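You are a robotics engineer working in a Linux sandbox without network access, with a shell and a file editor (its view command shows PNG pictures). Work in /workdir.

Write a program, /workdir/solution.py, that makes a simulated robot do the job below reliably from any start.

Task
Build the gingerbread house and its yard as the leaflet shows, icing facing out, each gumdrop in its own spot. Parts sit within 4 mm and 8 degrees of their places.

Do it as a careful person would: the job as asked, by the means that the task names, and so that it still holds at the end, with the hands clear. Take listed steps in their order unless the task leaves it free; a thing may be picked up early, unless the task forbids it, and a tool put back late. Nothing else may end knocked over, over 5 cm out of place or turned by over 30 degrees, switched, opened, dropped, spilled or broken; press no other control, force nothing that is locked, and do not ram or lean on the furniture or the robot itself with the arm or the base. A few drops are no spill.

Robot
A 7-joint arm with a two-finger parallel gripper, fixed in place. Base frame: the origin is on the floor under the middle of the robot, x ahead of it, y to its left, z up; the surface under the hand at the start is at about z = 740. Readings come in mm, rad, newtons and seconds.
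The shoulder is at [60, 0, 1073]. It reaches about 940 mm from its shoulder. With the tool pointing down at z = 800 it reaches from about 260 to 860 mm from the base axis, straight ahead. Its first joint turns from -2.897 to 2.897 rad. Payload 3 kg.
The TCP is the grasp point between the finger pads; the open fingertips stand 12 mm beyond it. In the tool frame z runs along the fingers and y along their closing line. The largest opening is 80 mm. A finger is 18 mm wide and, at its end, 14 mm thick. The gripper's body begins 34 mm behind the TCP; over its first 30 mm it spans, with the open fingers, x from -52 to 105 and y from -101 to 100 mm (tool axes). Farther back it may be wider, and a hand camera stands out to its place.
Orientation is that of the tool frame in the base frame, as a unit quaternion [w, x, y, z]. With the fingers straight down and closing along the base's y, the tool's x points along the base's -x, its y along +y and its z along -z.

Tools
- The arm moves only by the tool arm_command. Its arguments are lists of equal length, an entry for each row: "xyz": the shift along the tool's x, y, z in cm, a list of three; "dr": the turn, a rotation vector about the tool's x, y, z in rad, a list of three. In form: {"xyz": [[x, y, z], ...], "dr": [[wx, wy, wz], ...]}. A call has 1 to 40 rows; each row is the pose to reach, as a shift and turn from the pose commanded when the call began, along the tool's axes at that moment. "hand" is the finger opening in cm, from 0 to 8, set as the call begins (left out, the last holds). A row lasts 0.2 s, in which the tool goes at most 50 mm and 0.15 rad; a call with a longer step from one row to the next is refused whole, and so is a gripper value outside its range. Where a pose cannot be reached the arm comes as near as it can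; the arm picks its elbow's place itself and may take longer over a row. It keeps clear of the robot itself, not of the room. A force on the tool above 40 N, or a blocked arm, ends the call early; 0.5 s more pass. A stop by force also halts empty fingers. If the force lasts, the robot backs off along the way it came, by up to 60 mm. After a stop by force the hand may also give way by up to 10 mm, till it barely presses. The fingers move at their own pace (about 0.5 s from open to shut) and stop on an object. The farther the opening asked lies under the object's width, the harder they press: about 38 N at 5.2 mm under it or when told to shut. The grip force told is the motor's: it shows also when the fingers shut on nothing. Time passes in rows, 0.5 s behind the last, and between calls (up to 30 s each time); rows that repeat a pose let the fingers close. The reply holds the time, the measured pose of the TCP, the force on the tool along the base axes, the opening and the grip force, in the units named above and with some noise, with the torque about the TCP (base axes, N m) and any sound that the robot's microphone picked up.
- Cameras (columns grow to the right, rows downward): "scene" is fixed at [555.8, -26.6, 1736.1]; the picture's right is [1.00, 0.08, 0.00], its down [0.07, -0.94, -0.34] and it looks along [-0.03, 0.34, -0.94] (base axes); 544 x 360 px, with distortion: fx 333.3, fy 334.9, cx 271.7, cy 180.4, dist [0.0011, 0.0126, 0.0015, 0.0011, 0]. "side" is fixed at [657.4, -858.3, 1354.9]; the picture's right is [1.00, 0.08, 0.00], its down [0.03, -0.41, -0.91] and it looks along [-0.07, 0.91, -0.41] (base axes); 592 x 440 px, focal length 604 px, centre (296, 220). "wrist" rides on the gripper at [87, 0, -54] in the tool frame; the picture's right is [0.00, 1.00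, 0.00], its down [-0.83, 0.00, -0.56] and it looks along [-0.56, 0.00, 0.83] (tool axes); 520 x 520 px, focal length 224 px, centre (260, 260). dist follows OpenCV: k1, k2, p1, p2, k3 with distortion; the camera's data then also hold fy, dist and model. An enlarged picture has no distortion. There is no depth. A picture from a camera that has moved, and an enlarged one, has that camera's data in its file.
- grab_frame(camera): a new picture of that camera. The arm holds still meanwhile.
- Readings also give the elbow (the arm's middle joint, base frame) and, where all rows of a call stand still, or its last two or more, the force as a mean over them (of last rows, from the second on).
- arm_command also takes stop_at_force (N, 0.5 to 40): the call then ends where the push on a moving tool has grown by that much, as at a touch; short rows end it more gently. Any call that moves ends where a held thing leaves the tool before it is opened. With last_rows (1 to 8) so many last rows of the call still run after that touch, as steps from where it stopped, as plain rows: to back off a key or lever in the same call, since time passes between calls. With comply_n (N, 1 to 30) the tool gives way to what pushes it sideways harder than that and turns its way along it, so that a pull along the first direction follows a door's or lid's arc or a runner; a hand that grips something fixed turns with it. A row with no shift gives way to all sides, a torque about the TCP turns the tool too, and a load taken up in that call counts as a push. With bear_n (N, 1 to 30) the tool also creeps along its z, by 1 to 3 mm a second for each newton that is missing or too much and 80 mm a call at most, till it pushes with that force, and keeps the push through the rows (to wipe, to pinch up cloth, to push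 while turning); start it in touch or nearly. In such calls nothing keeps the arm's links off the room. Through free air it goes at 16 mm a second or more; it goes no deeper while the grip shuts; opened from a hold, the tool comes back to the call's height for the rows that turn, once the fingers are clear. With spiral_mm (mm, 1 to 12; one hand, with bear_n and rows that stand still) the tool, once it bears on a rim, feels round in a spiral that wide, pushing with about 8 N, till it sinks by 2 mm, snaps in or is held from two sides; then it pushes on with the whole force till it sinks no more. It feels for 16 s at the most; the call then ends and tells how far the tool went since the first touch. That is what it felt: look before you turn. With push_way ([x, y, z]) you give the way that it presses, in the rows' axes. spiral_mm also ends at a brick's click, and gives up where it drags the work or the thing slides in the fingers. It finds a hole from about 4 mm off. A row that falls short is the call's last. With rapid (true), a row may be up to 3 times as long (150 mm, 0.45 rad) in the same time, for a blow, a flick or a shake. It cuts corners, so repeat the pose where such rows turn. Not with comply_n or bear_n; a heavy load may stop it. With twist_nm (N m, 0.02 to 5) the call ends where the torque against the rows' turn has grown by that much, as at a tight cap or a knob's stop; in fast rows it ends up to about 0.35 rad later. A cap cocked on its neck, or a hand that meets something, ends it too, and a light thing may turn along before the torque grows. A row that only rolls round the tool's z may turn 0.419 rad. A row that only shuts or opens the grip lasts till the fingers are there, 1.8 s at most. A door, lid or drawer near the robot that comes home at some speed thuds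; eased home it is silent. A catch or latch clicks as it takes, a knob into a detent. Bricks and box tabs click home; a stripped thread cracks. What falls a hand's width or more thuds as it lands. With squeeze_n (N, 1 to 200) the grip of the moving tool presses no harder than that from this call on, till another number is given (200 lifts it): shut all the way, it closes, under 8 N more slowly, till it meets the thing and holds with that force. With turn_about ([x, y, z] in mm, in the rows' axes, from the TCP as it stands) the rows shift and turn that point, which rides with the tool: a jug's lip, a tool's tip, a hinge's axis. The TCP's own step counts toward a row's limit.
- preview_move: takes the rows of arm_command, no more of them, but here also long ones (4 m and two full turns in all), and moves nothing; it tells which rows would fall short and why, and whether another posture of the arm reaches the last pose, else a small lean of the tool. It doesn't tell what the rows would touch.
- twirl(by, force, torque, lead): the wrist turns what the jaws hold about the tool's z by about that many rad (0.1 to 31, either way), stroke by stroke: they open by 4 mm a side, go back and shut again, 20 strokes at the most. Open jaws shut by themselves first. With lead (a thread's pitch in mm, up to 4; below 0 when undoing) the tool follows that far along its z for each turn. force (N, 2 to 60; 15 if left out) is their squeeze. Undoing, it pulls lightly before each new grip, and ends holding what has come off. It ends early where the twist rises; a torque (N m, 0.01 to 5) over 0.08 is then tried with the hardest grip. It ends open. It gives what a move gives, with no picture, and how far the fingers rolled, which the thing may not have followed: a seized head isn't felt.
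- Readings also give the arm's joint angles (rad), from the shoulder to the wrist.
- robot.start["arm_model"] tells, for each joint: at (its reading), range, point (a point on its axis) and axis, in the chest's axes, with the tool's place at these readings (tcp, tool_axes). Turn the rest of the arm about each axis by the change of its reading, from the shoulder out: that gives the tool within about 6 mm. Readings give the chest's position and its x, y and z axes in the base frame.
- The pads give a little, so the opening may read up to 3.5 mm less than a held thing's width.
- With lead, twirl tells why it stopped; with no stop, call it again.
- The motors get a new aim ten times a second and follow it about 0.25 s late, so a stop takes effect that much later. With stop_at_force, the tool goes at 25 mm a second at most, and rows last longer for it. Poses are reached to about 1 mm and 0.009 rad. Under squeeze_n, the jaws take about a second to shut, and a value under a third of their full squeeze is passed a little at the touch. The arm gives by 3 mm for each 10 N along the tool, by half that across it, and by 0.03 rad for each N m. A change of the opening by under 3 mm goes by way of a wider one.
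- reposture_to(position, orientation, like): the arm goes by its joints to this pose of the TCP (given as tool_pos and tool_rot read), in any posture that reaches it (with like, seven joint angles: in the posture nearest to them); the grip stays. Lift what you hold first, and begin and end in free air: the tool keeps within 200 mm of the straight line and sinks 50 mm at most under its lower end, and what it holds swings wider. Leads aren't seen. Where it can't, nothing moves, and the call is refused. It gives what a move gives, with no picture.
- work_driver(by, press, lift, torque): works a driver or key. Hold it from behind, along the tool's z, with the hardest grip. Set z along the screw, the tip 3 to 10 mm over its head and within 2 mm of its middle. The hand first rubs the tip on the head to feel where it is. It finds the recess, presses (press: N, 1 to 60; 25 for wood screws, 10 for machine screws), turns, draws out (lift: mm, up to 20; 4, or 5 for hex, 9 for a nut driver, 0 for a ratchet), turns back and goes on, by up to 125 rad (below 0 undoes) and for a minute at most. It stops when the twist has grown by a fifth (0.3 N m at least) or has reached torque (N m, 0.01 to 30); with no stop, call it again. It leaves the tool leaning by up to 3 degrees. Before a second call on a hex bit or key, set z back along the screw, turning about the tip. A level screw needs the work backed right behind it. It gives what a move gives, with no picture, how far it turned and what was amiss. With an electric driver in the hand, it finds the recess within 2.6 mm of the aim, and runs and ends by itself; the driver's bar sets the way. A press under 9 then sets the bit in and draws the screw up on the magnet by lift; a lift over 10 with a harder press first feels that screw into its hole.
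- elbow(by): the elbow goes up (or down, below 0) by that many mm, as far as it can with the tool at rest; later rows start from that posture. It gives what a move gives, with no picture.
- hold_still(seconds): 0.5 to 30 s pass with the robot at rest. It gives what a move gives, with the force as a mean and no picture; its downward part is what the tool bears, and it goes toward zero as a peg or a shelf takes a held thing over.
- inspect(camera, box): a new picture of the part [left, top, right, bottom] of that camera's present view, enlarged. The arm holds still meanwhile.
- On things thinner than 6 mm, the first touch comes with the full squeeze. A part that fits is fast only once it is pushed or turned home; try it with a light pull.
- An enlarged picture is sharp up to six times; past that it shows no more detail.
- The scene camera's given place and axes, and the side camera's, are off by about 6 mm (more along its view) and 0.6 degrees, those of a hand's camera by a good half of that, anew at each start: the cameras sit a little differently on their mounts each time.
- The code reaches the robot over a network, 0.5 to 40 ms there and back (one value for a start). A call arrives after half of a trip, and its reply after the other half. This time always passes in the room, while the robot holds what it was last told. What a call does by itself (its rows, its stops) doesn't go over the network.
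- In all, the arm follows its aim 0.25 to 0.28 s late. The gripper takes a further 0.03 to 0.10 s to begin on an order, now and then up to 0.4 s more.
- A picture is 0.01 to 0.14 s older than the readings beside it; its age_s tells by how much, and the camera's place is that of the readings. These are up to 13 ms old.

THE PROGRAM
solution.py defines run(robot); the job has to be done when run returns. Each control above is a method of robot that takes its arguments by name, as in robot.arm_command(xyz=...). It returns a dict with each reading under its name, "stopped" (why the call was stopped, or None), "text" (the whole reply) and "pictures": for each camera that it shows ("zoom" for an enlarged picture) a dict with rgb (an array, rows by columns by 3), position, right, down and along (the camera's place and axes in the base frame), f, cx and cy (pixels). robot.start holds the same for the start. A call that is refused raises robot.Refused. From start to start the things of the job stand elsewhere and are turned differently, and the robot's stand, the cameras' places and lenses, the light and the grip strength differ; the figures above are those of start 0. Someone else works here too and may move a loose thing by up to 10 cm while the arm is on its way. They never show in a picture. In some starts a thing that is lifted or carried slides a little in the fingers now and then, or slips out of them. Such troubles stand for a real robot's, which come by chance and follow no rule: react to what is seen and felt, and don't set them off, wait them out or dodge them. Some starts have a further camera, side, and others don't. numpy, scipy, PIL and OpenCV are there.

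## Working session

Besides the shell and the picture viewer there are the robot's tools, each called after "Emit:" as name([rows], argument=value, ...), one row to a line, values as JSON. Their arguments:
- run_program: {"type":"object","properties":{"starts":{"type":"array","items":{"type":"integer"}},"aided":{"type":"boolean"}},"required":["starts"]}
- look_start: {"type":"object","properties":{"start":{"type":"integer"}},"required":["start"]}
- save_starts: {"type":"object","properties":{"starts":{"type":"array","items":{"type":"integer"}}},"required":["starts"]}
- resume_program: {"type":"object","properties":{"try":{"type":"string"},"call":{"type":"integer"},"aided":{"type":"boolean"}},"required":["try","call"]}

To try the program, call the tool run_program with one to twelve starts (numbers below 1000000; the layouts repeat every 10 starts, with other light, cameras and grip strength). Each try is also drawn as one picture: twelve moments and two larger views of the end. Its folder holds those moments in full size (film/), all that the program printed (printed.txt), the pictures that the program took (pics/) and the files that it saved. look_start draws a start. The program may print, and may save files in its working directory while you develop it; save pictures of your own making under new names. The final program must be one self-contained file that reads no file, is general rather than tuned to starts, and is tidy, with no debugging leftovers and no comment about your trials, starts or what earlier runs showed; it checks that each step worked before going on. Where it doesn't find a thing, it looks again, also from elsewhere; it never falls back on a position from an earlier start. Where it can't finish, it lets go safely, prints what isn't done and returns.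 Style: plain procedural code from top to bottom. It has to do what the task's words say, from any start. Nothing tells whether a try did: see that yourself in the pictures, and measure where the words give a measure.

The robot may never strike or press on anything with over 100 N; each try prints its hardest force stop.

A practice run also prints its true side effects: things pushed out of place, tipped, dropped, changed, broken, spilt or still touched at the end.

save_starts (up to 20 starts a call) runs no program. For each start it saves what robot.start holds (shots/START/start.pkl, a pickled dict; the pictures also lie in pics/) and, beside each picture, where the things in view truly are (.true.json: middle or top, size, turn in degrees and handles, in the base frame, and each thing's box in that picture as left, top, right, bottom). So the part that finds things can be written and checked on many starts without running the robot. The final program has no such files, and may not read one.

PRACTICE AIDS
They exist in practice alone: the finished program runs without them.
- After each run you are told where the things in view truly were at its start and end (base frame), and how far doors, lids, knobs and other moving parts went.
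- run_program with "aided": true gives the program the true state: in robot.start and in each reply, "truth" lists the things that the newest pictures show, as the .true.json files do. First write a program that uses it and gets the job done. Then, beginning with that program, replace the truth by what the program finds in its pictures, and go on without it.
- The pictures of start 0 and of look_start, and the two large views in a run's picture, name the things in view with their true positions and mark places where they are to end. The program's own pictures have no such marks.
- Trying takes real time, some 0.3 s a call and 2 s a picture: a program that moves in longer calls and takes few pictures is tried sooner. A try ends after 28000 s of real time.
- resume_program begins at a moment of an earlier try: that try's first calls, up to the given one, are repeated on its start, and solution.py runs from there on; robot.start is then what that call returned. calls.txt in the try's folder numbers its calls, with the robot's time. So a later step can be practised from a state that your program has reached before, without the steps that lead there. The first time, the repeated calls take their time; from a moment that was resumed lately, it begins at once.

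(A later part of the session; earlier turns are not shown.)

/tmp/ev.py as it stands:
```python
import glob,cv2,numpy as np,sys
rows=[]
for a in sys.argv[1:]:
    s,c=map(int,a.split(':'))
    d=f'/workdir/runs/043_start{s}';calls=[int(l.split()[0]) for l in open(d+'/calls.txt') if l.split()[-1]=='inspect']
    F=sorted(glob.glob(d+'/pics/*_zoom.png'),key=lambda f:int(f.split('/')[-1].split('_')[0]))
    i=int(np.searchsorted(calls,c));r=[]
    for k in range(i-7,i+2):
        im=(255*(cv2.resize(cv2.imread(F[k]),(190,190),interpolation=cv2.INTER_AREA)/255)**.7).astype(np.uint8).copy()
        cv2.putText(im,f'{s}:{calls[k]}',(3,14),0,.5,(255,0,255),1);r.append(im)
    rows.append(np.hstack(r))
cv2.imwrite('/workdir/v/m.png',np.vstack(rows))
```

```bash
cd /workdir && sed -i 's/043_/051_/' /tmp/ev.py && python /tmp/ev.py 23463:226 27807:53 28918:177; cat pv.py; ls runs/051_start23463 runs/051_start23463/pics | head -30; sed -n 1480,1702p solution.py
```

```text
# pv.py RUN.START cols scale call... : raw pictures of a clean run by call number
exec(open('/workdir/dev/off.py').read())
d=rundir(sys.argv[1]);calls=[int(l.split()[0]) for l in open(d+'/calls.txt') if l.split()[-1]=='inspect']
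F=sorted(glob.glob(d+'/pics/*_zoom.png'),key=lambda f:int(f.split('/')[-1].split('_')[0]));ims=[]
for a in sys.argv[4:]:
    i=int(np.argmin(abs(np.array(calls)-int(a))));im=(255*(cv2.imread(F[i])[...,::-1]/255)**.7).astype(np.uint8).copy()
    cv2.putText(im,str(calls[i]),(3,20),0,.7,(255,0,255),2);ims.append(im)
sheet(ims,int(sys.argv[2]),s=float(sys.argv[3]))
runs/051_start23463:
calls.txt
film
film.png
pics
printed.txt
solution.py

runs/051_start23463/pics:
000_scene.json
000_scene.png
000_side.json
000_side.png
000_wrist.json
000_wrist.png
001_zoom.json
001_zoom.png
003_zoom.json
003_zoom.png
007_zoom.json
007_zoom.png
011_zoom.json
011_zoom.png
014_zoom.json
014_zoom.png
018_zoom.json
018_zoom.png
021_zoom.json
021_zoom.png
024_zoom.json

def slipping_out(cell, plan):
    """Whether the held part has slid so far that little of it is left between the pads."""
    bites = []
    for held in (inv(plan.grip), cell.things[plan.name][1]):
        x, _, z = moved(held, shape_of(plan.name).points).T
        bites.append(12 - z[abs(x) < 9].min(initial=12))
    return bites[1] < min(7, bites[0] - 4)


# ---------------------------------------------------------------- placing

# kind: the height over its place at which it arrives, and how it is held aside on the way down past the gables
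HOVER = {"door": 135, "wall": 110, "pointed tree": 100}
ASIDE = {"door": frame(y=-10), "wall": frame(yaw=18)}
# shifts of the part that are tried in turn where it does not go in, a few at each attempt
NUDGES = [((0, 0), (0, 0), (0, 0.9), (0, -0.9)), ((0, 0), (1.5, 0), (-1.5, 0), (0, 1.7), (0, -1.7)),
          ((0, 0.5), (0, -0.5), (3, 0), (-3, 0))]


def look_at_work(cell, plan, leeway=12):
    """Measure the held part and what it is to be set on.  Tells whether the plan still suits them."""
    close, suits = look_at_held(cell, plan, leeway)
    if plan.carrier:
        plan.lost = not (track(cell, plan.carrier, [close, look(cell, points_of(cell, plan.carrier))]) or plan.sure)
    return suits and not plan.lost


def aim(cell, plan, height, offset=np.eye(4)):
    """The tool's pose with the held part at a height over its spot."""
    return raised(pose_of(cell, plan.carrier) @ plan.at @ offset, height) @ inv(cell.things[plan.name][1])


def height_left(cell, plan):
    return pose_of(cell, plan.name)[2, 3] - (pose_of(cell, plan.carrier) @ plan.at)[2, 3]


def enter(cell, plan, gate, nudge):
    """Bring the held part over a narrow opening and a little way into it."""
    if feel(cell, aim(cell, plan, gate + 5, nudge)):
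        if settle(cell, aim(cell, plan, gate + 2, nudge), cell.things[plan.name][1], 0.3):
            feel(cell, raised(cell.tool, gate - 4.5 - height_left(cell, plan)), 5, 2)
            if gate - 3 < height_left(cell, plan) < gate - 0.6:
                feel(cell, raised(cell.tool, -5), 9, 1.5)
    return height_left(cell, plan) < gate - 3


def push_home(cell, plan, force):
    """Lower the held part until it bears on something."""
    for _ in range(3):
        free = feel(cell, raised(cell.tool, -max(height_left(cell, plan), 0) - 1.5 - 0.3 * force), force, 1.5)
        if height_left(cell, plan) < 1 and (not free or cell.reply["ft_force"][2] > 2):
            return


def seat(cell, plan, nudges):
    """Work the held part into its spot by feel.  Tells whether it sits there."""
    gates = plan.gates
    feel(cell, aim(cell, plan, max(gates, default=8) + 12))
    if not look_at_work(cell, plan):
        return False
    for nudge in nudges:
        if not gates:
            settle(cell, aim(cell, plan, 5), cell.things[plan.name][1], 0.4)
        if all(enter(cell, plan, gate, frame(*nudge)) for gate in gates):
            push_home(cell, plan, 7 if gates else 2.5)
        if abs(height_left(cell, plan)) < 1.6:
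            return holding(cell)
        if not look_at_work(cell, plan, leeway=0):
            return False
        if abs(height_left(cell, plan)) < (4 if TAB in gates else 2.5):
            return True
        go(cell, raised(cell.tool, max(max(gates, default=0) + 6 - height_left(cell, plan), 4)), 4)
    return False


def bring_down(cell, plan, nudges):
    """Carry the held part over its spot and seat it.  Tells whether it sits there; if not, it is lifted again."""
    kind = kind_of(plan.name) if plan.final else None
    hover, aside = HOVER.get(kind, 45), ASIDE.get(kind, np.eye(4))
    going = travel(cell, aim(cell, plan, hover, aside)) and look_at_work(cell, plan)
    if going and kind in ASIDE:
        going = (settle(cell, aim(cell, plan, hover - 30, aside), cell.things[plan.name][1], 0.4)
                 and feel(cell, aim(cell, plan, 40, aside)) and feel(cell, aim(cell, plan, 40), 10))
    if going and seat(cell, plan, nudges):
        return True
    if kind in ASIDE and height_left(cell, plan) < 45:
        go(cell, raised(cell.tool, 40 - height_left(cell, plan)), 4)
        go(cell, aim(cell, plan, 40, aside), 4)
    go(cell, raised(cell.tool, max(hover - height_left(cell, plan), 0)), 6)
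    return False


def release(cell, plan):
    set_fingers(cell, plan.opening)
    cell.things[plan.name] = plan.carrier, plan.after
    cell.strays = cell.strays | {plan.name} if plan.stray else cell.strays - {plan.name}
    if kind_of(plan.name) == "roof":
        go(cell, cell.tool @ frame(z=-32), 3)
    go(cell, backed(cell.tool, 50), 10)


def set_down(cell, plan):
    """Set the held part in a spot and let it go.  Returns the plan followed, or None if it ended elsewhere.
    A part that will not go into its place is stood where it can be gripped anew.  One that is about to slip out
    is put straight back, except for a roof, which has no chamfer to guide it into the rack."""
    name, suits, sought = plan.name, look_at_held(cell, plan)[1], []
    back = SimpleNamespace(**{**vars(plan), **vars(plan.origin), "grip": inv(cell.things[name][1]), "sure": True})
    if kind_of(name) != "roof" and slipping_out(cell, plan) and seat(cell, back, NUDGES[0]):
        release(cell, back)
        return back
    for attempt in range(8):
        if not holding(cell):
            return None
        if attempt or not suits:
            order = (final_spots, standing_spots) if attempt < 4 else (standing_spots, final_spots)
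            plan = choose(cell, name, [(0, inv(cell.things[name][1]), plan.width)], *order, lying_spots)
        if plan is None:
            break
        plan.sure = plan.carrier in sought
        if bring_down(cell, plan, NUDGES[attempt % len(NUDGES)]):
            release(cell, plan)
            return plan
        cell.failed.append(plan.tools[-1])
        if plan.lost:
            seek_again(cell, plan.carrier)
            sought.append(plan.carrier)
    let_go(cell)
    return None


def let_go(cell):
    """Lower what the hand still holds onto its resting place, let go of it at the touch, and rise."""
    for name in carried_by(cell, "hand") if holding(cell) else ():
        carrier, rest = rest_for(name)
        goals = [pose_of(cell, carrier) @ rest @ frame(yaw=turn) @ grip
                 for grip in (inv(cell.things[name][1]), frame(pitch=180)) for turn in FACES]
        goal = next((tool for tool in goals if tilt_of(tool) <= MOST_TILT and reachable(cell, [tool])), goals[-1])
        travel(cell, raised(goal, 130))
        feel(cell, goal)
        set_fingers(cell, opening_for(cell.reply["width"]))
        go(cell, backed(cell.tool, 50), 10)
    go(cell, from_polar(cell, aloft(cell, to_polar(cell, cell.tool))))


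# ---------------------------------------------------------------- the job

def stands_right(cell, name, views):
    pose, share = measure(cell, name, views, freedoms(2, 2, roll=3), freedoms(1, 1, 0.5, 2, 1, 1))
    middle = frame(*(shape_of(name).low + shape_of(name).high) / 2)
    shift, turn = apart(pose_of(cell, name) @ middle, pose @ middle)
    return share > ENOUGH and shift < 4 and turn < 8


def verify(cell, name):
    """Look, if need be from several sides, whether a part stands where it was let go."""
    carrier, views = cell.things[name][0], []
    for spin in (None, 0, 90, 180, -90):
        if spin is not None:
            travel(cell, viewpoint(cell, pose_of(cell, name)[:3, 3], spin))
        views.append(look(cell, points_of(cell, carrier)))
        if track(cell, carrier, views) and stands_right(cell, name, views):
            return True
    return False


def install(cell, name):
    """Take a part to its place, if need be by way of new grips.  If it falls or does not go in, it is measured anew.
    The work so far is then checked too."""
    for _ in range(8):
        meant = pick(cell, name)
        plan = set_down(cell, meant)
        smooth = plan and plan.carrier and (plan.final or not meant.final) and verify(cell, name)
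        in_place = plan.final if smooth else find_stray(cell, name)
        if plan is None:
            look_over(cell)
        if in_place:
            cell.done.append(name)
            return
    raise RuntimeError(f"the {name} could not be set in its place")


def build_order(cell):
    """The leaflet's order.  Of the two roofs, the one nearer the robot comes first."""
    order, robot = list(PARTS), moved(inv(pose_of(cell, "board")), cell.shoulder)
    first = order.index("left roof")
    order[first:first + 2] = sorted(order[first:first + 2], key=lambda name: norm(PARTS[name][3][:3, 3] - robot))
    return order


def look_over(cell):
    """Check the work from all sides and put right what has shifted.  The roofs hide the walls."""
    views = views_round(cell, pose_of(cell, "board")[:3, 3], 150)
    if not track(cell, "board", views):
        seek_again(cell, "board")
        views = views_round(cell, pose_of(cell, "board")[:3, 3], 150)
    for name in [name for name in cell.done if kind_of(name) != "wall" and not stands_right(cell, name, views)]:
        cell.done.remove(name)
        if find_stray(cell, name):
            cell.done.append(name)
        else:
            install(cell, name)


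def run(robot):
    start, arm = robot.start, robot.start["arm_model"]
    cell = SimpleNamespace(robot=robot, things={}, strays=set(), done=[], drawn=[], failed=[], table=740,
                           calibrated=False, gripped=None, easy_spin=-np.degrees(np.mean(arm["range"][6])),
                           shoulder=np.add(start["chest position"], arm["point"][0] @ np.array(start["chest axes"])))
    note(cell, start)
    cell.mount = inv(cell.tool) @ camera_pose(start["pictures"]["wrist"])
    cell.ahead = to_polar(cell, cell.tool)[0]
    try:
        survey(cell)
        for name in build_order(cell):
            install(cell, name)
        look_over(cell)
    except (RuntimeError, robot.Refused) as trouble:
        with contextlib.suppress(robot.Refused):
            let_go(cell)
        print(f"Stopped: {trouble}.  Not in place: {', '.join(name for name in PARTS if name not in cell.done)}.")
    else:
        print("The house and its yard are built.")
```

View /workdir/v/m.png

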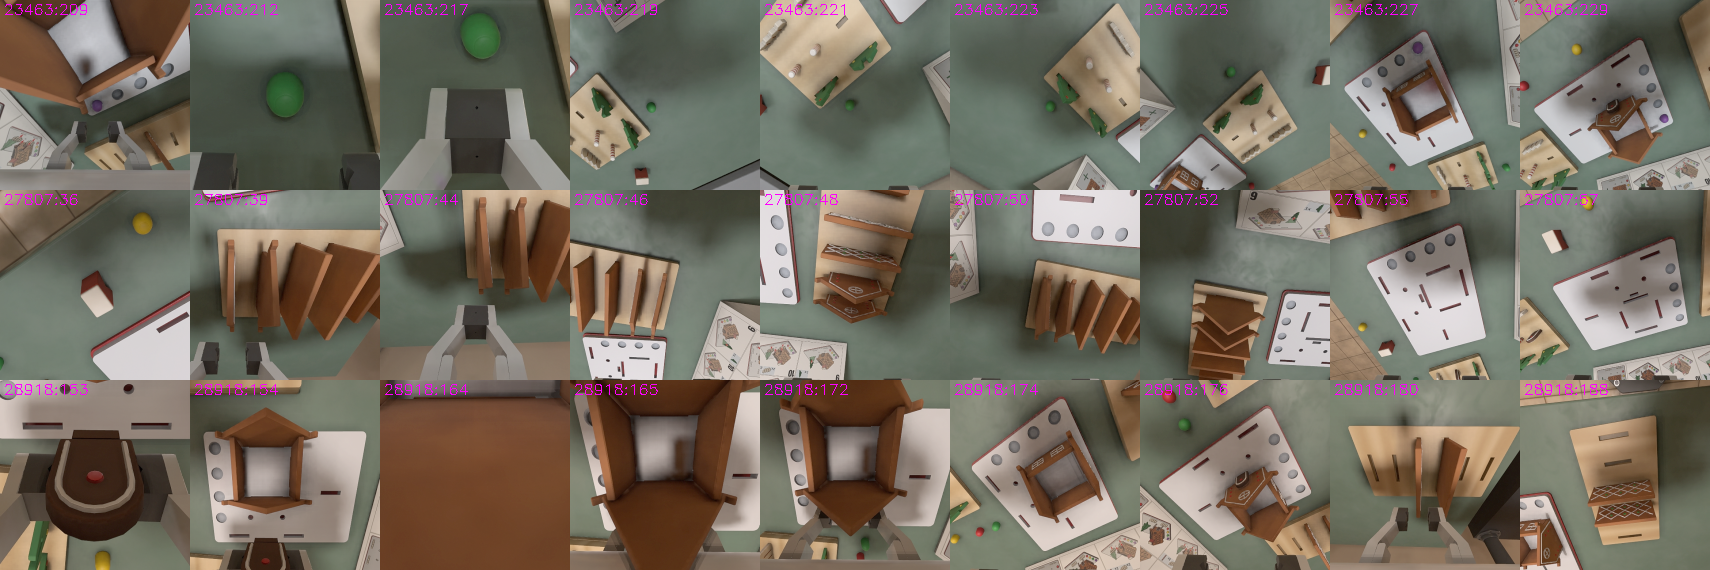

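```bash
cd /workdir && cat > /tmp/all.py <<'E'
import glob,cv2,numpy as np,sys
for s in sys.argv[1:]:
    d=f'/workdir/runs/051_start{s}';calls=[int(l.split()[0]) for l in open(d+'/calls.txt') if l.split()[-1]=='inspect']
    F=sorted(glob.glob(d+'/pics/*_zoom.png'),key=lambda f:int(f.split('/')[-1].split('_')[0]))
    r=[]
    for k in range(12,len(F)):
        im=(255*(cv2.resize(cv2.imread(F[k]),(112,112),interpolation=cv2.INTER_AREA)/255)**.7).astype(np.uint8).copy()
        cv2.putText(im,f'{calls[k]}',(3,12),0,.4,(255,0,255),1);r.append(im)
    print(s,len(F),len(calls))
    while len(r)%16: r.append(np.zeros_like(r[0]))
    cv2.imwrite(f'/workdir/v/all{s}.png',np.vstack([np.hstack(r[i:i+16]) for i in range(0,len(r),16)]))
E
python /tmp/all.py 20130 21241 22352 23463 24574 25685 26796 27807 28918 29029
```

```text
20130 146 146
21241 147 147
22352 146 146
23463 158 158
24574 162 162
25685 148 148
26796 146 146
27807 171 171
28918 151 151
29029 148 148
```

View /workdir/v/all24574.png

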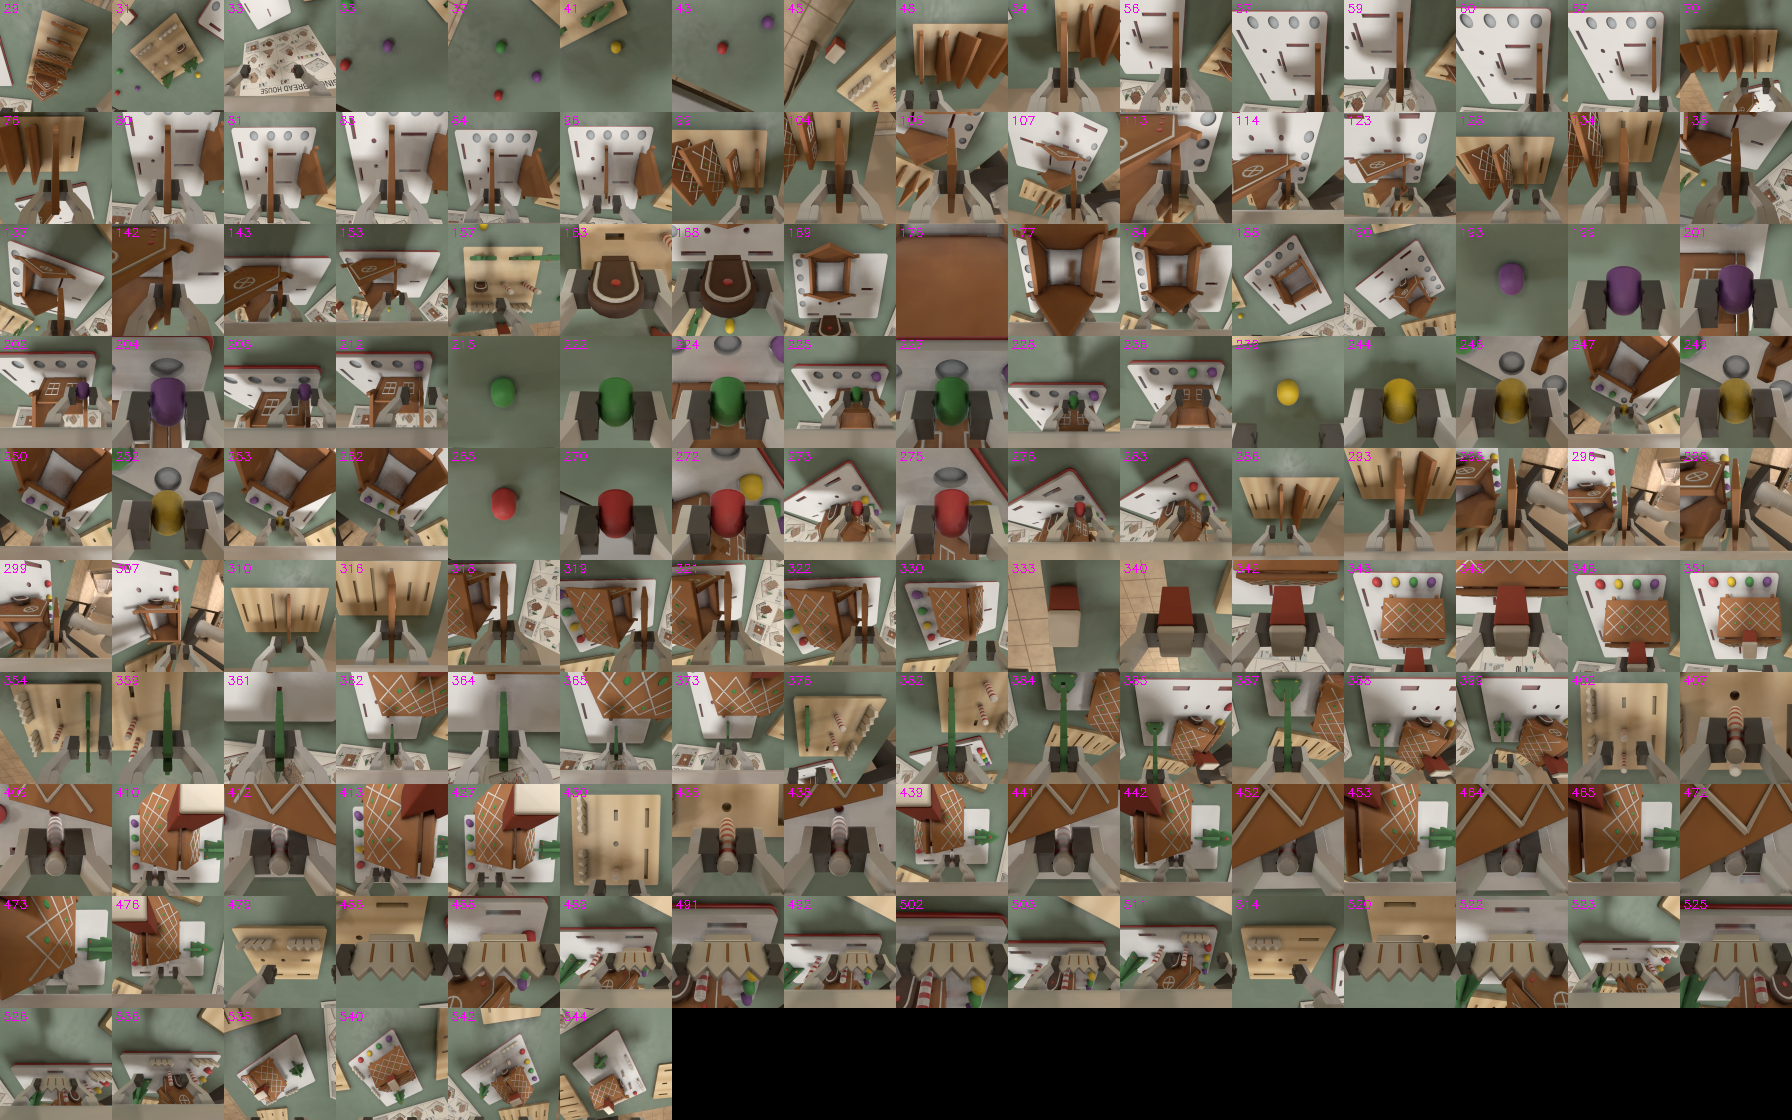

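View /workdir/v/all27807.png

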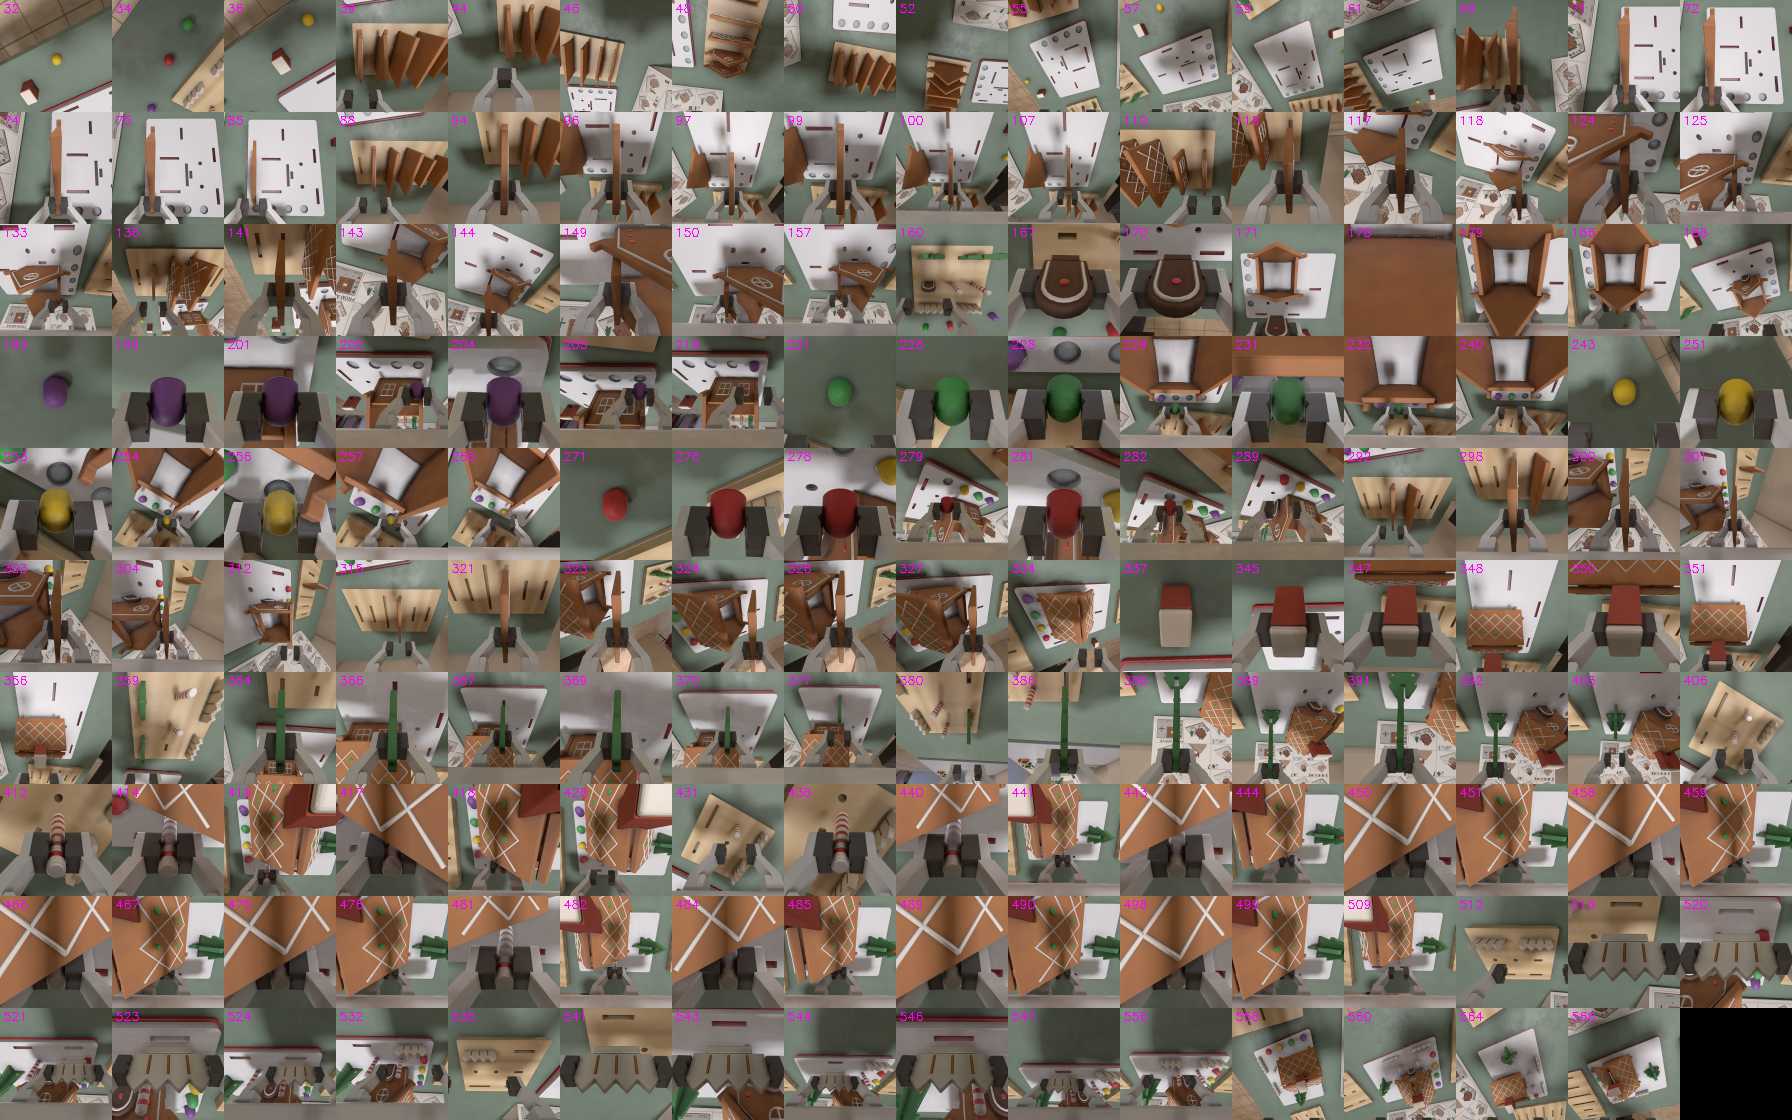

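View /workdir/v/all23463.png

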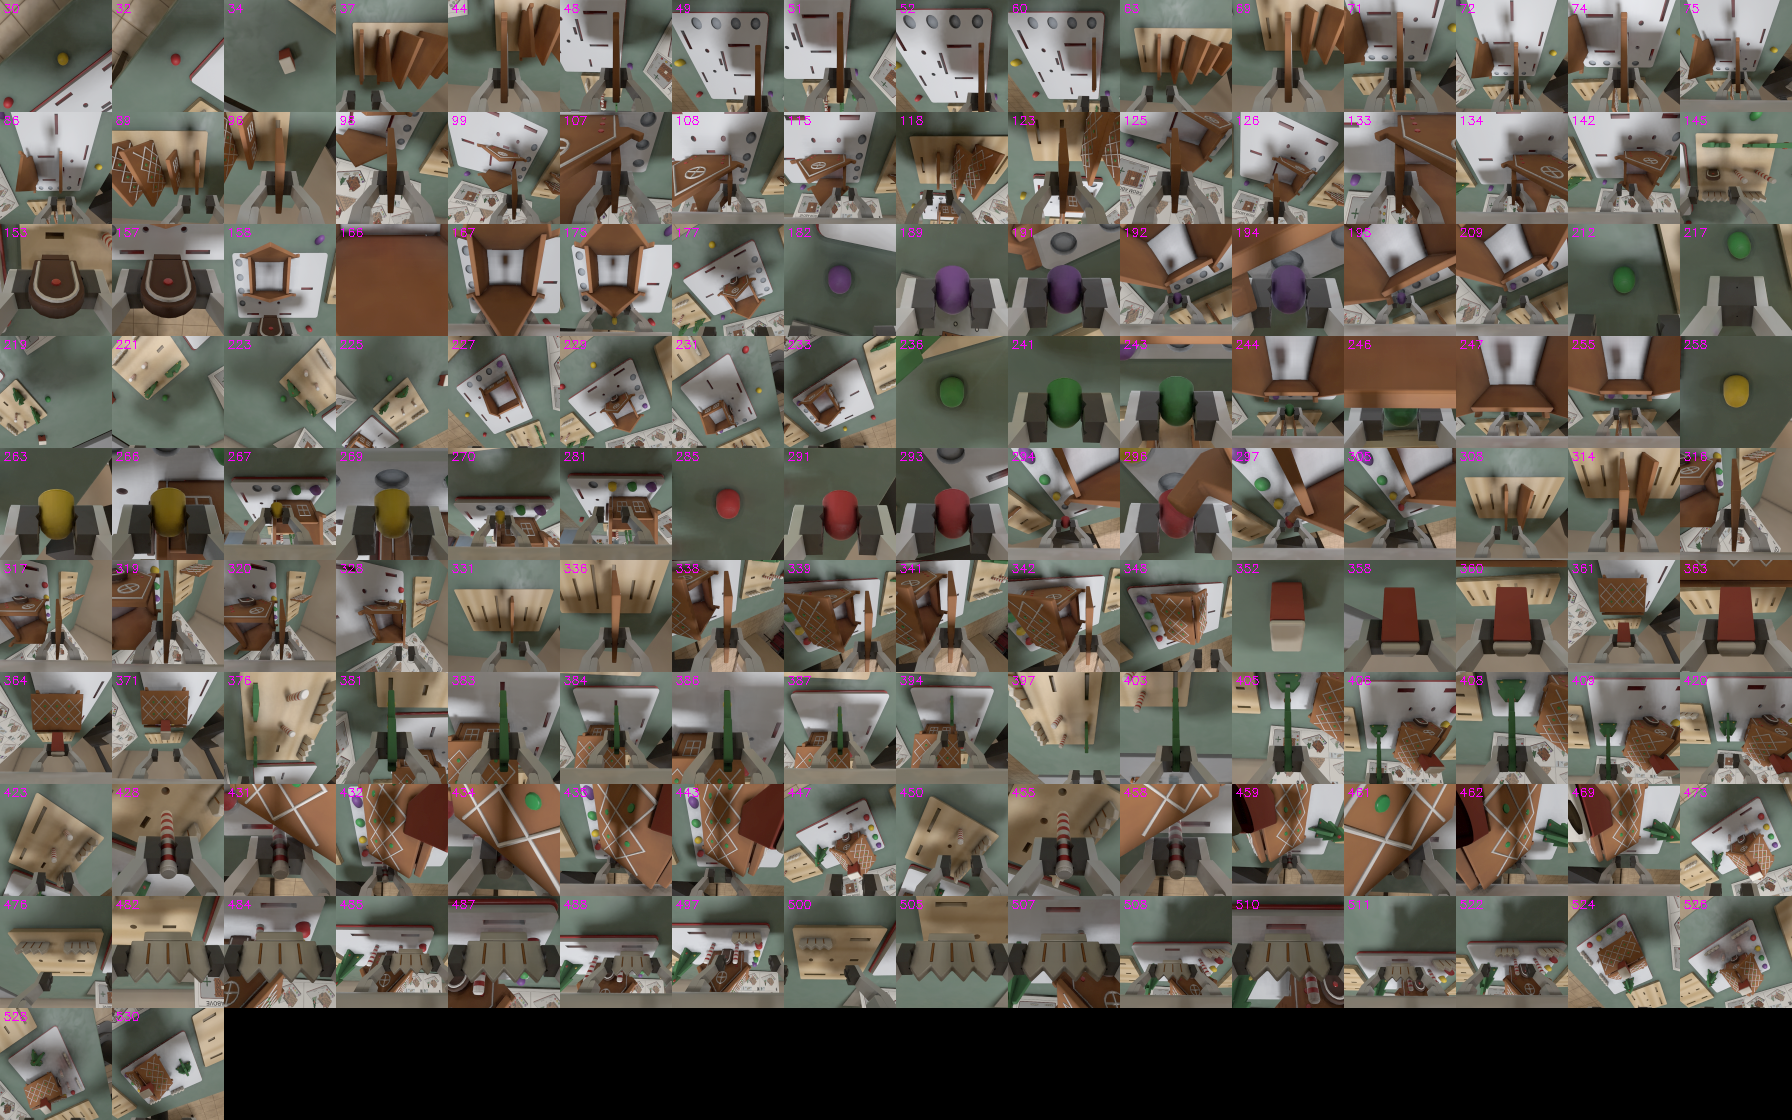

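View /workdir/v/all28918.png

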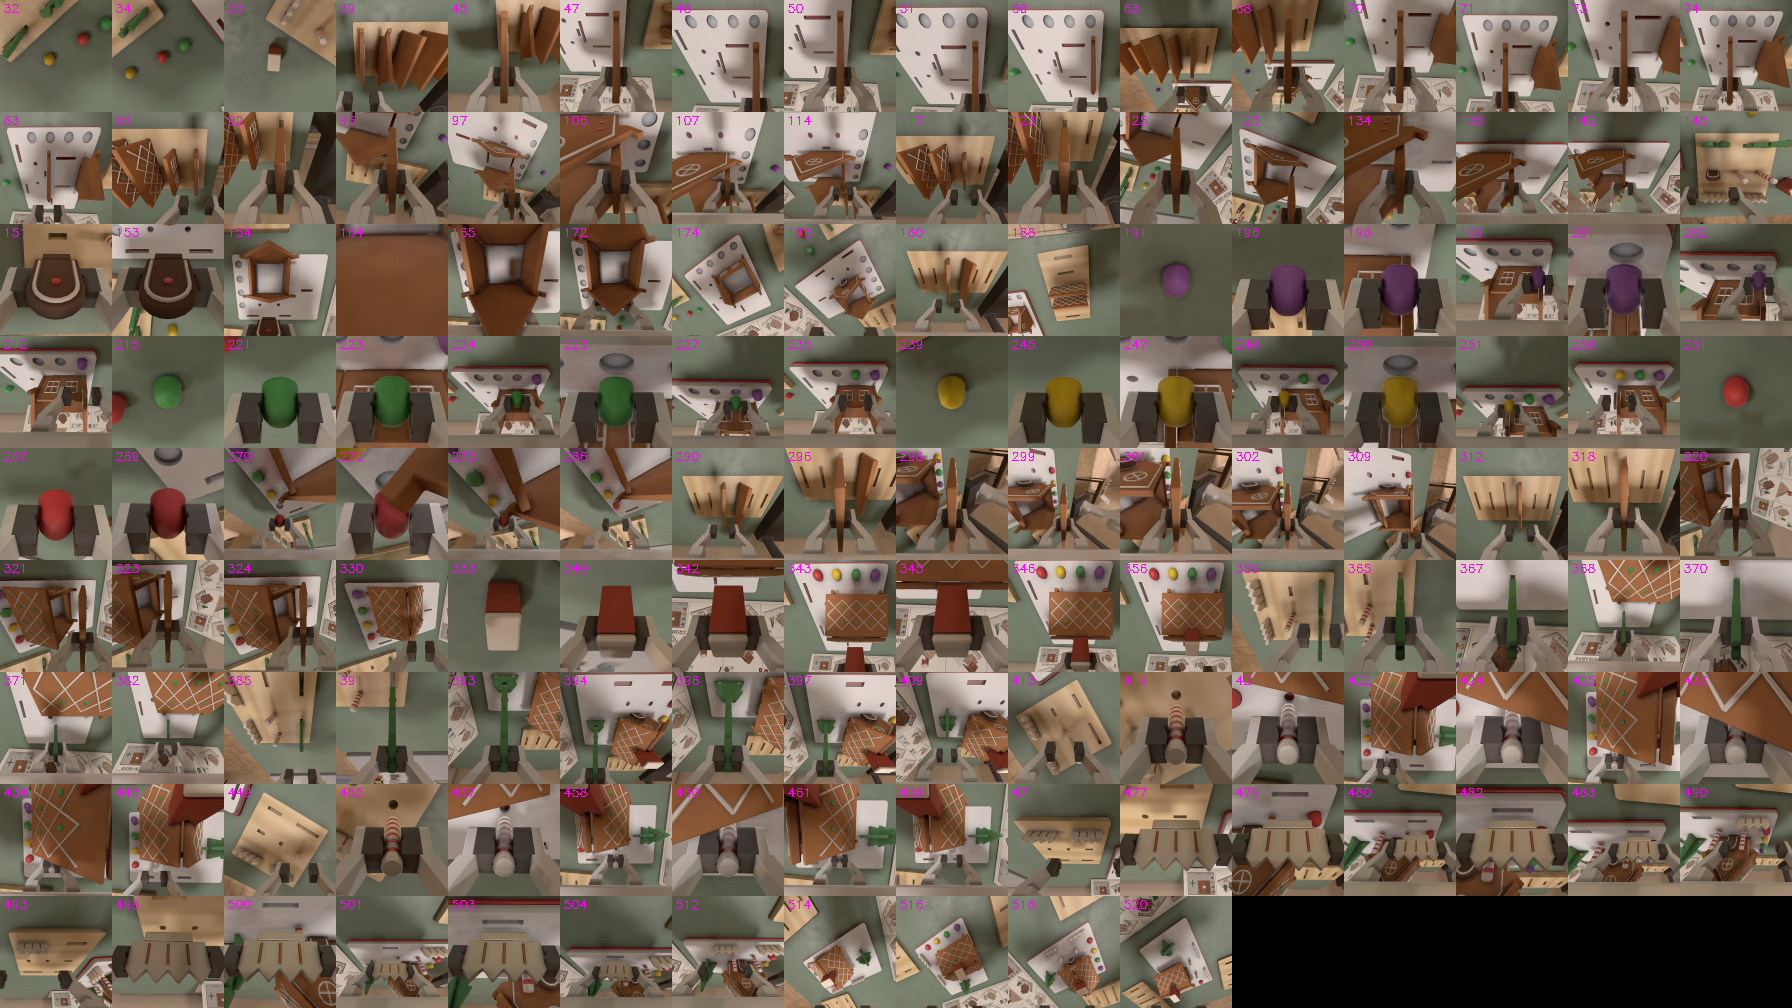

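```bash
cd /workdir && cmp solution.py runs/051_start29029/solution.py && echo "same as tried" && python -m py_compile solution.py && grep -nE "open\(|imread|pickle|truth|imwrite" solution.py
```

```text
same as tried
```

```bash
cd /workdir && ls runs/051_start20130/film; find runs/051_start20130 -name '*true*' | head; ls dev; ls -t /tmp/*.py | head -20
```

```text
00_0s.png
01_30s.png
02_74s.png
03_99s.png
04_129s.png
05_183s.png
06_234s.png
07_324s.png
08_403s.png
09_498s.png
10_686s.png
11_744s.png
an1.py
arm.py
ba.py
base0.py
debug.py
dr.py
drops_18.2.pkl
drops_18.6.pkl
ends.py
fc.py
fg.py
g1.py
g2.py
g3.py
ih.py
ih2.py
ih3.py
ih4.py
ih5.py
ih6.py
ih7.py
kin.py
lastpics.py
lay.py
lc.py
mc.py
near.py
nf.py
off.py
ov.py
plan.py
prof.py
rect.py
st.py
st0.py
st1.py
st2.py
tab.py
tr.py
truth.py
x1.py
x10.py
x11.py
x12.py
x2.py
x3.py
x4.py
x5.py
x6.py
x7.py
x8.py
x9.py
/tmp/all.py
/tmp/ev.py
/tmp/clean_c.py
/tmp/state.py
/tmp/clean_b.py
/tmp/unused.py
/tmp/t12.py
/tmp/e8.py
/tmp/t11.py
/tmp/t8.py
/tmp/t10.py
/tmp/e7.py
/tmp/t9.py
/tmp/e6.py
/tmp/e5.py
/tmp/t7.py
/tmp/e4.py
/tmp/t6.py
/tmp/t1.py
/tmp/e3.py
```

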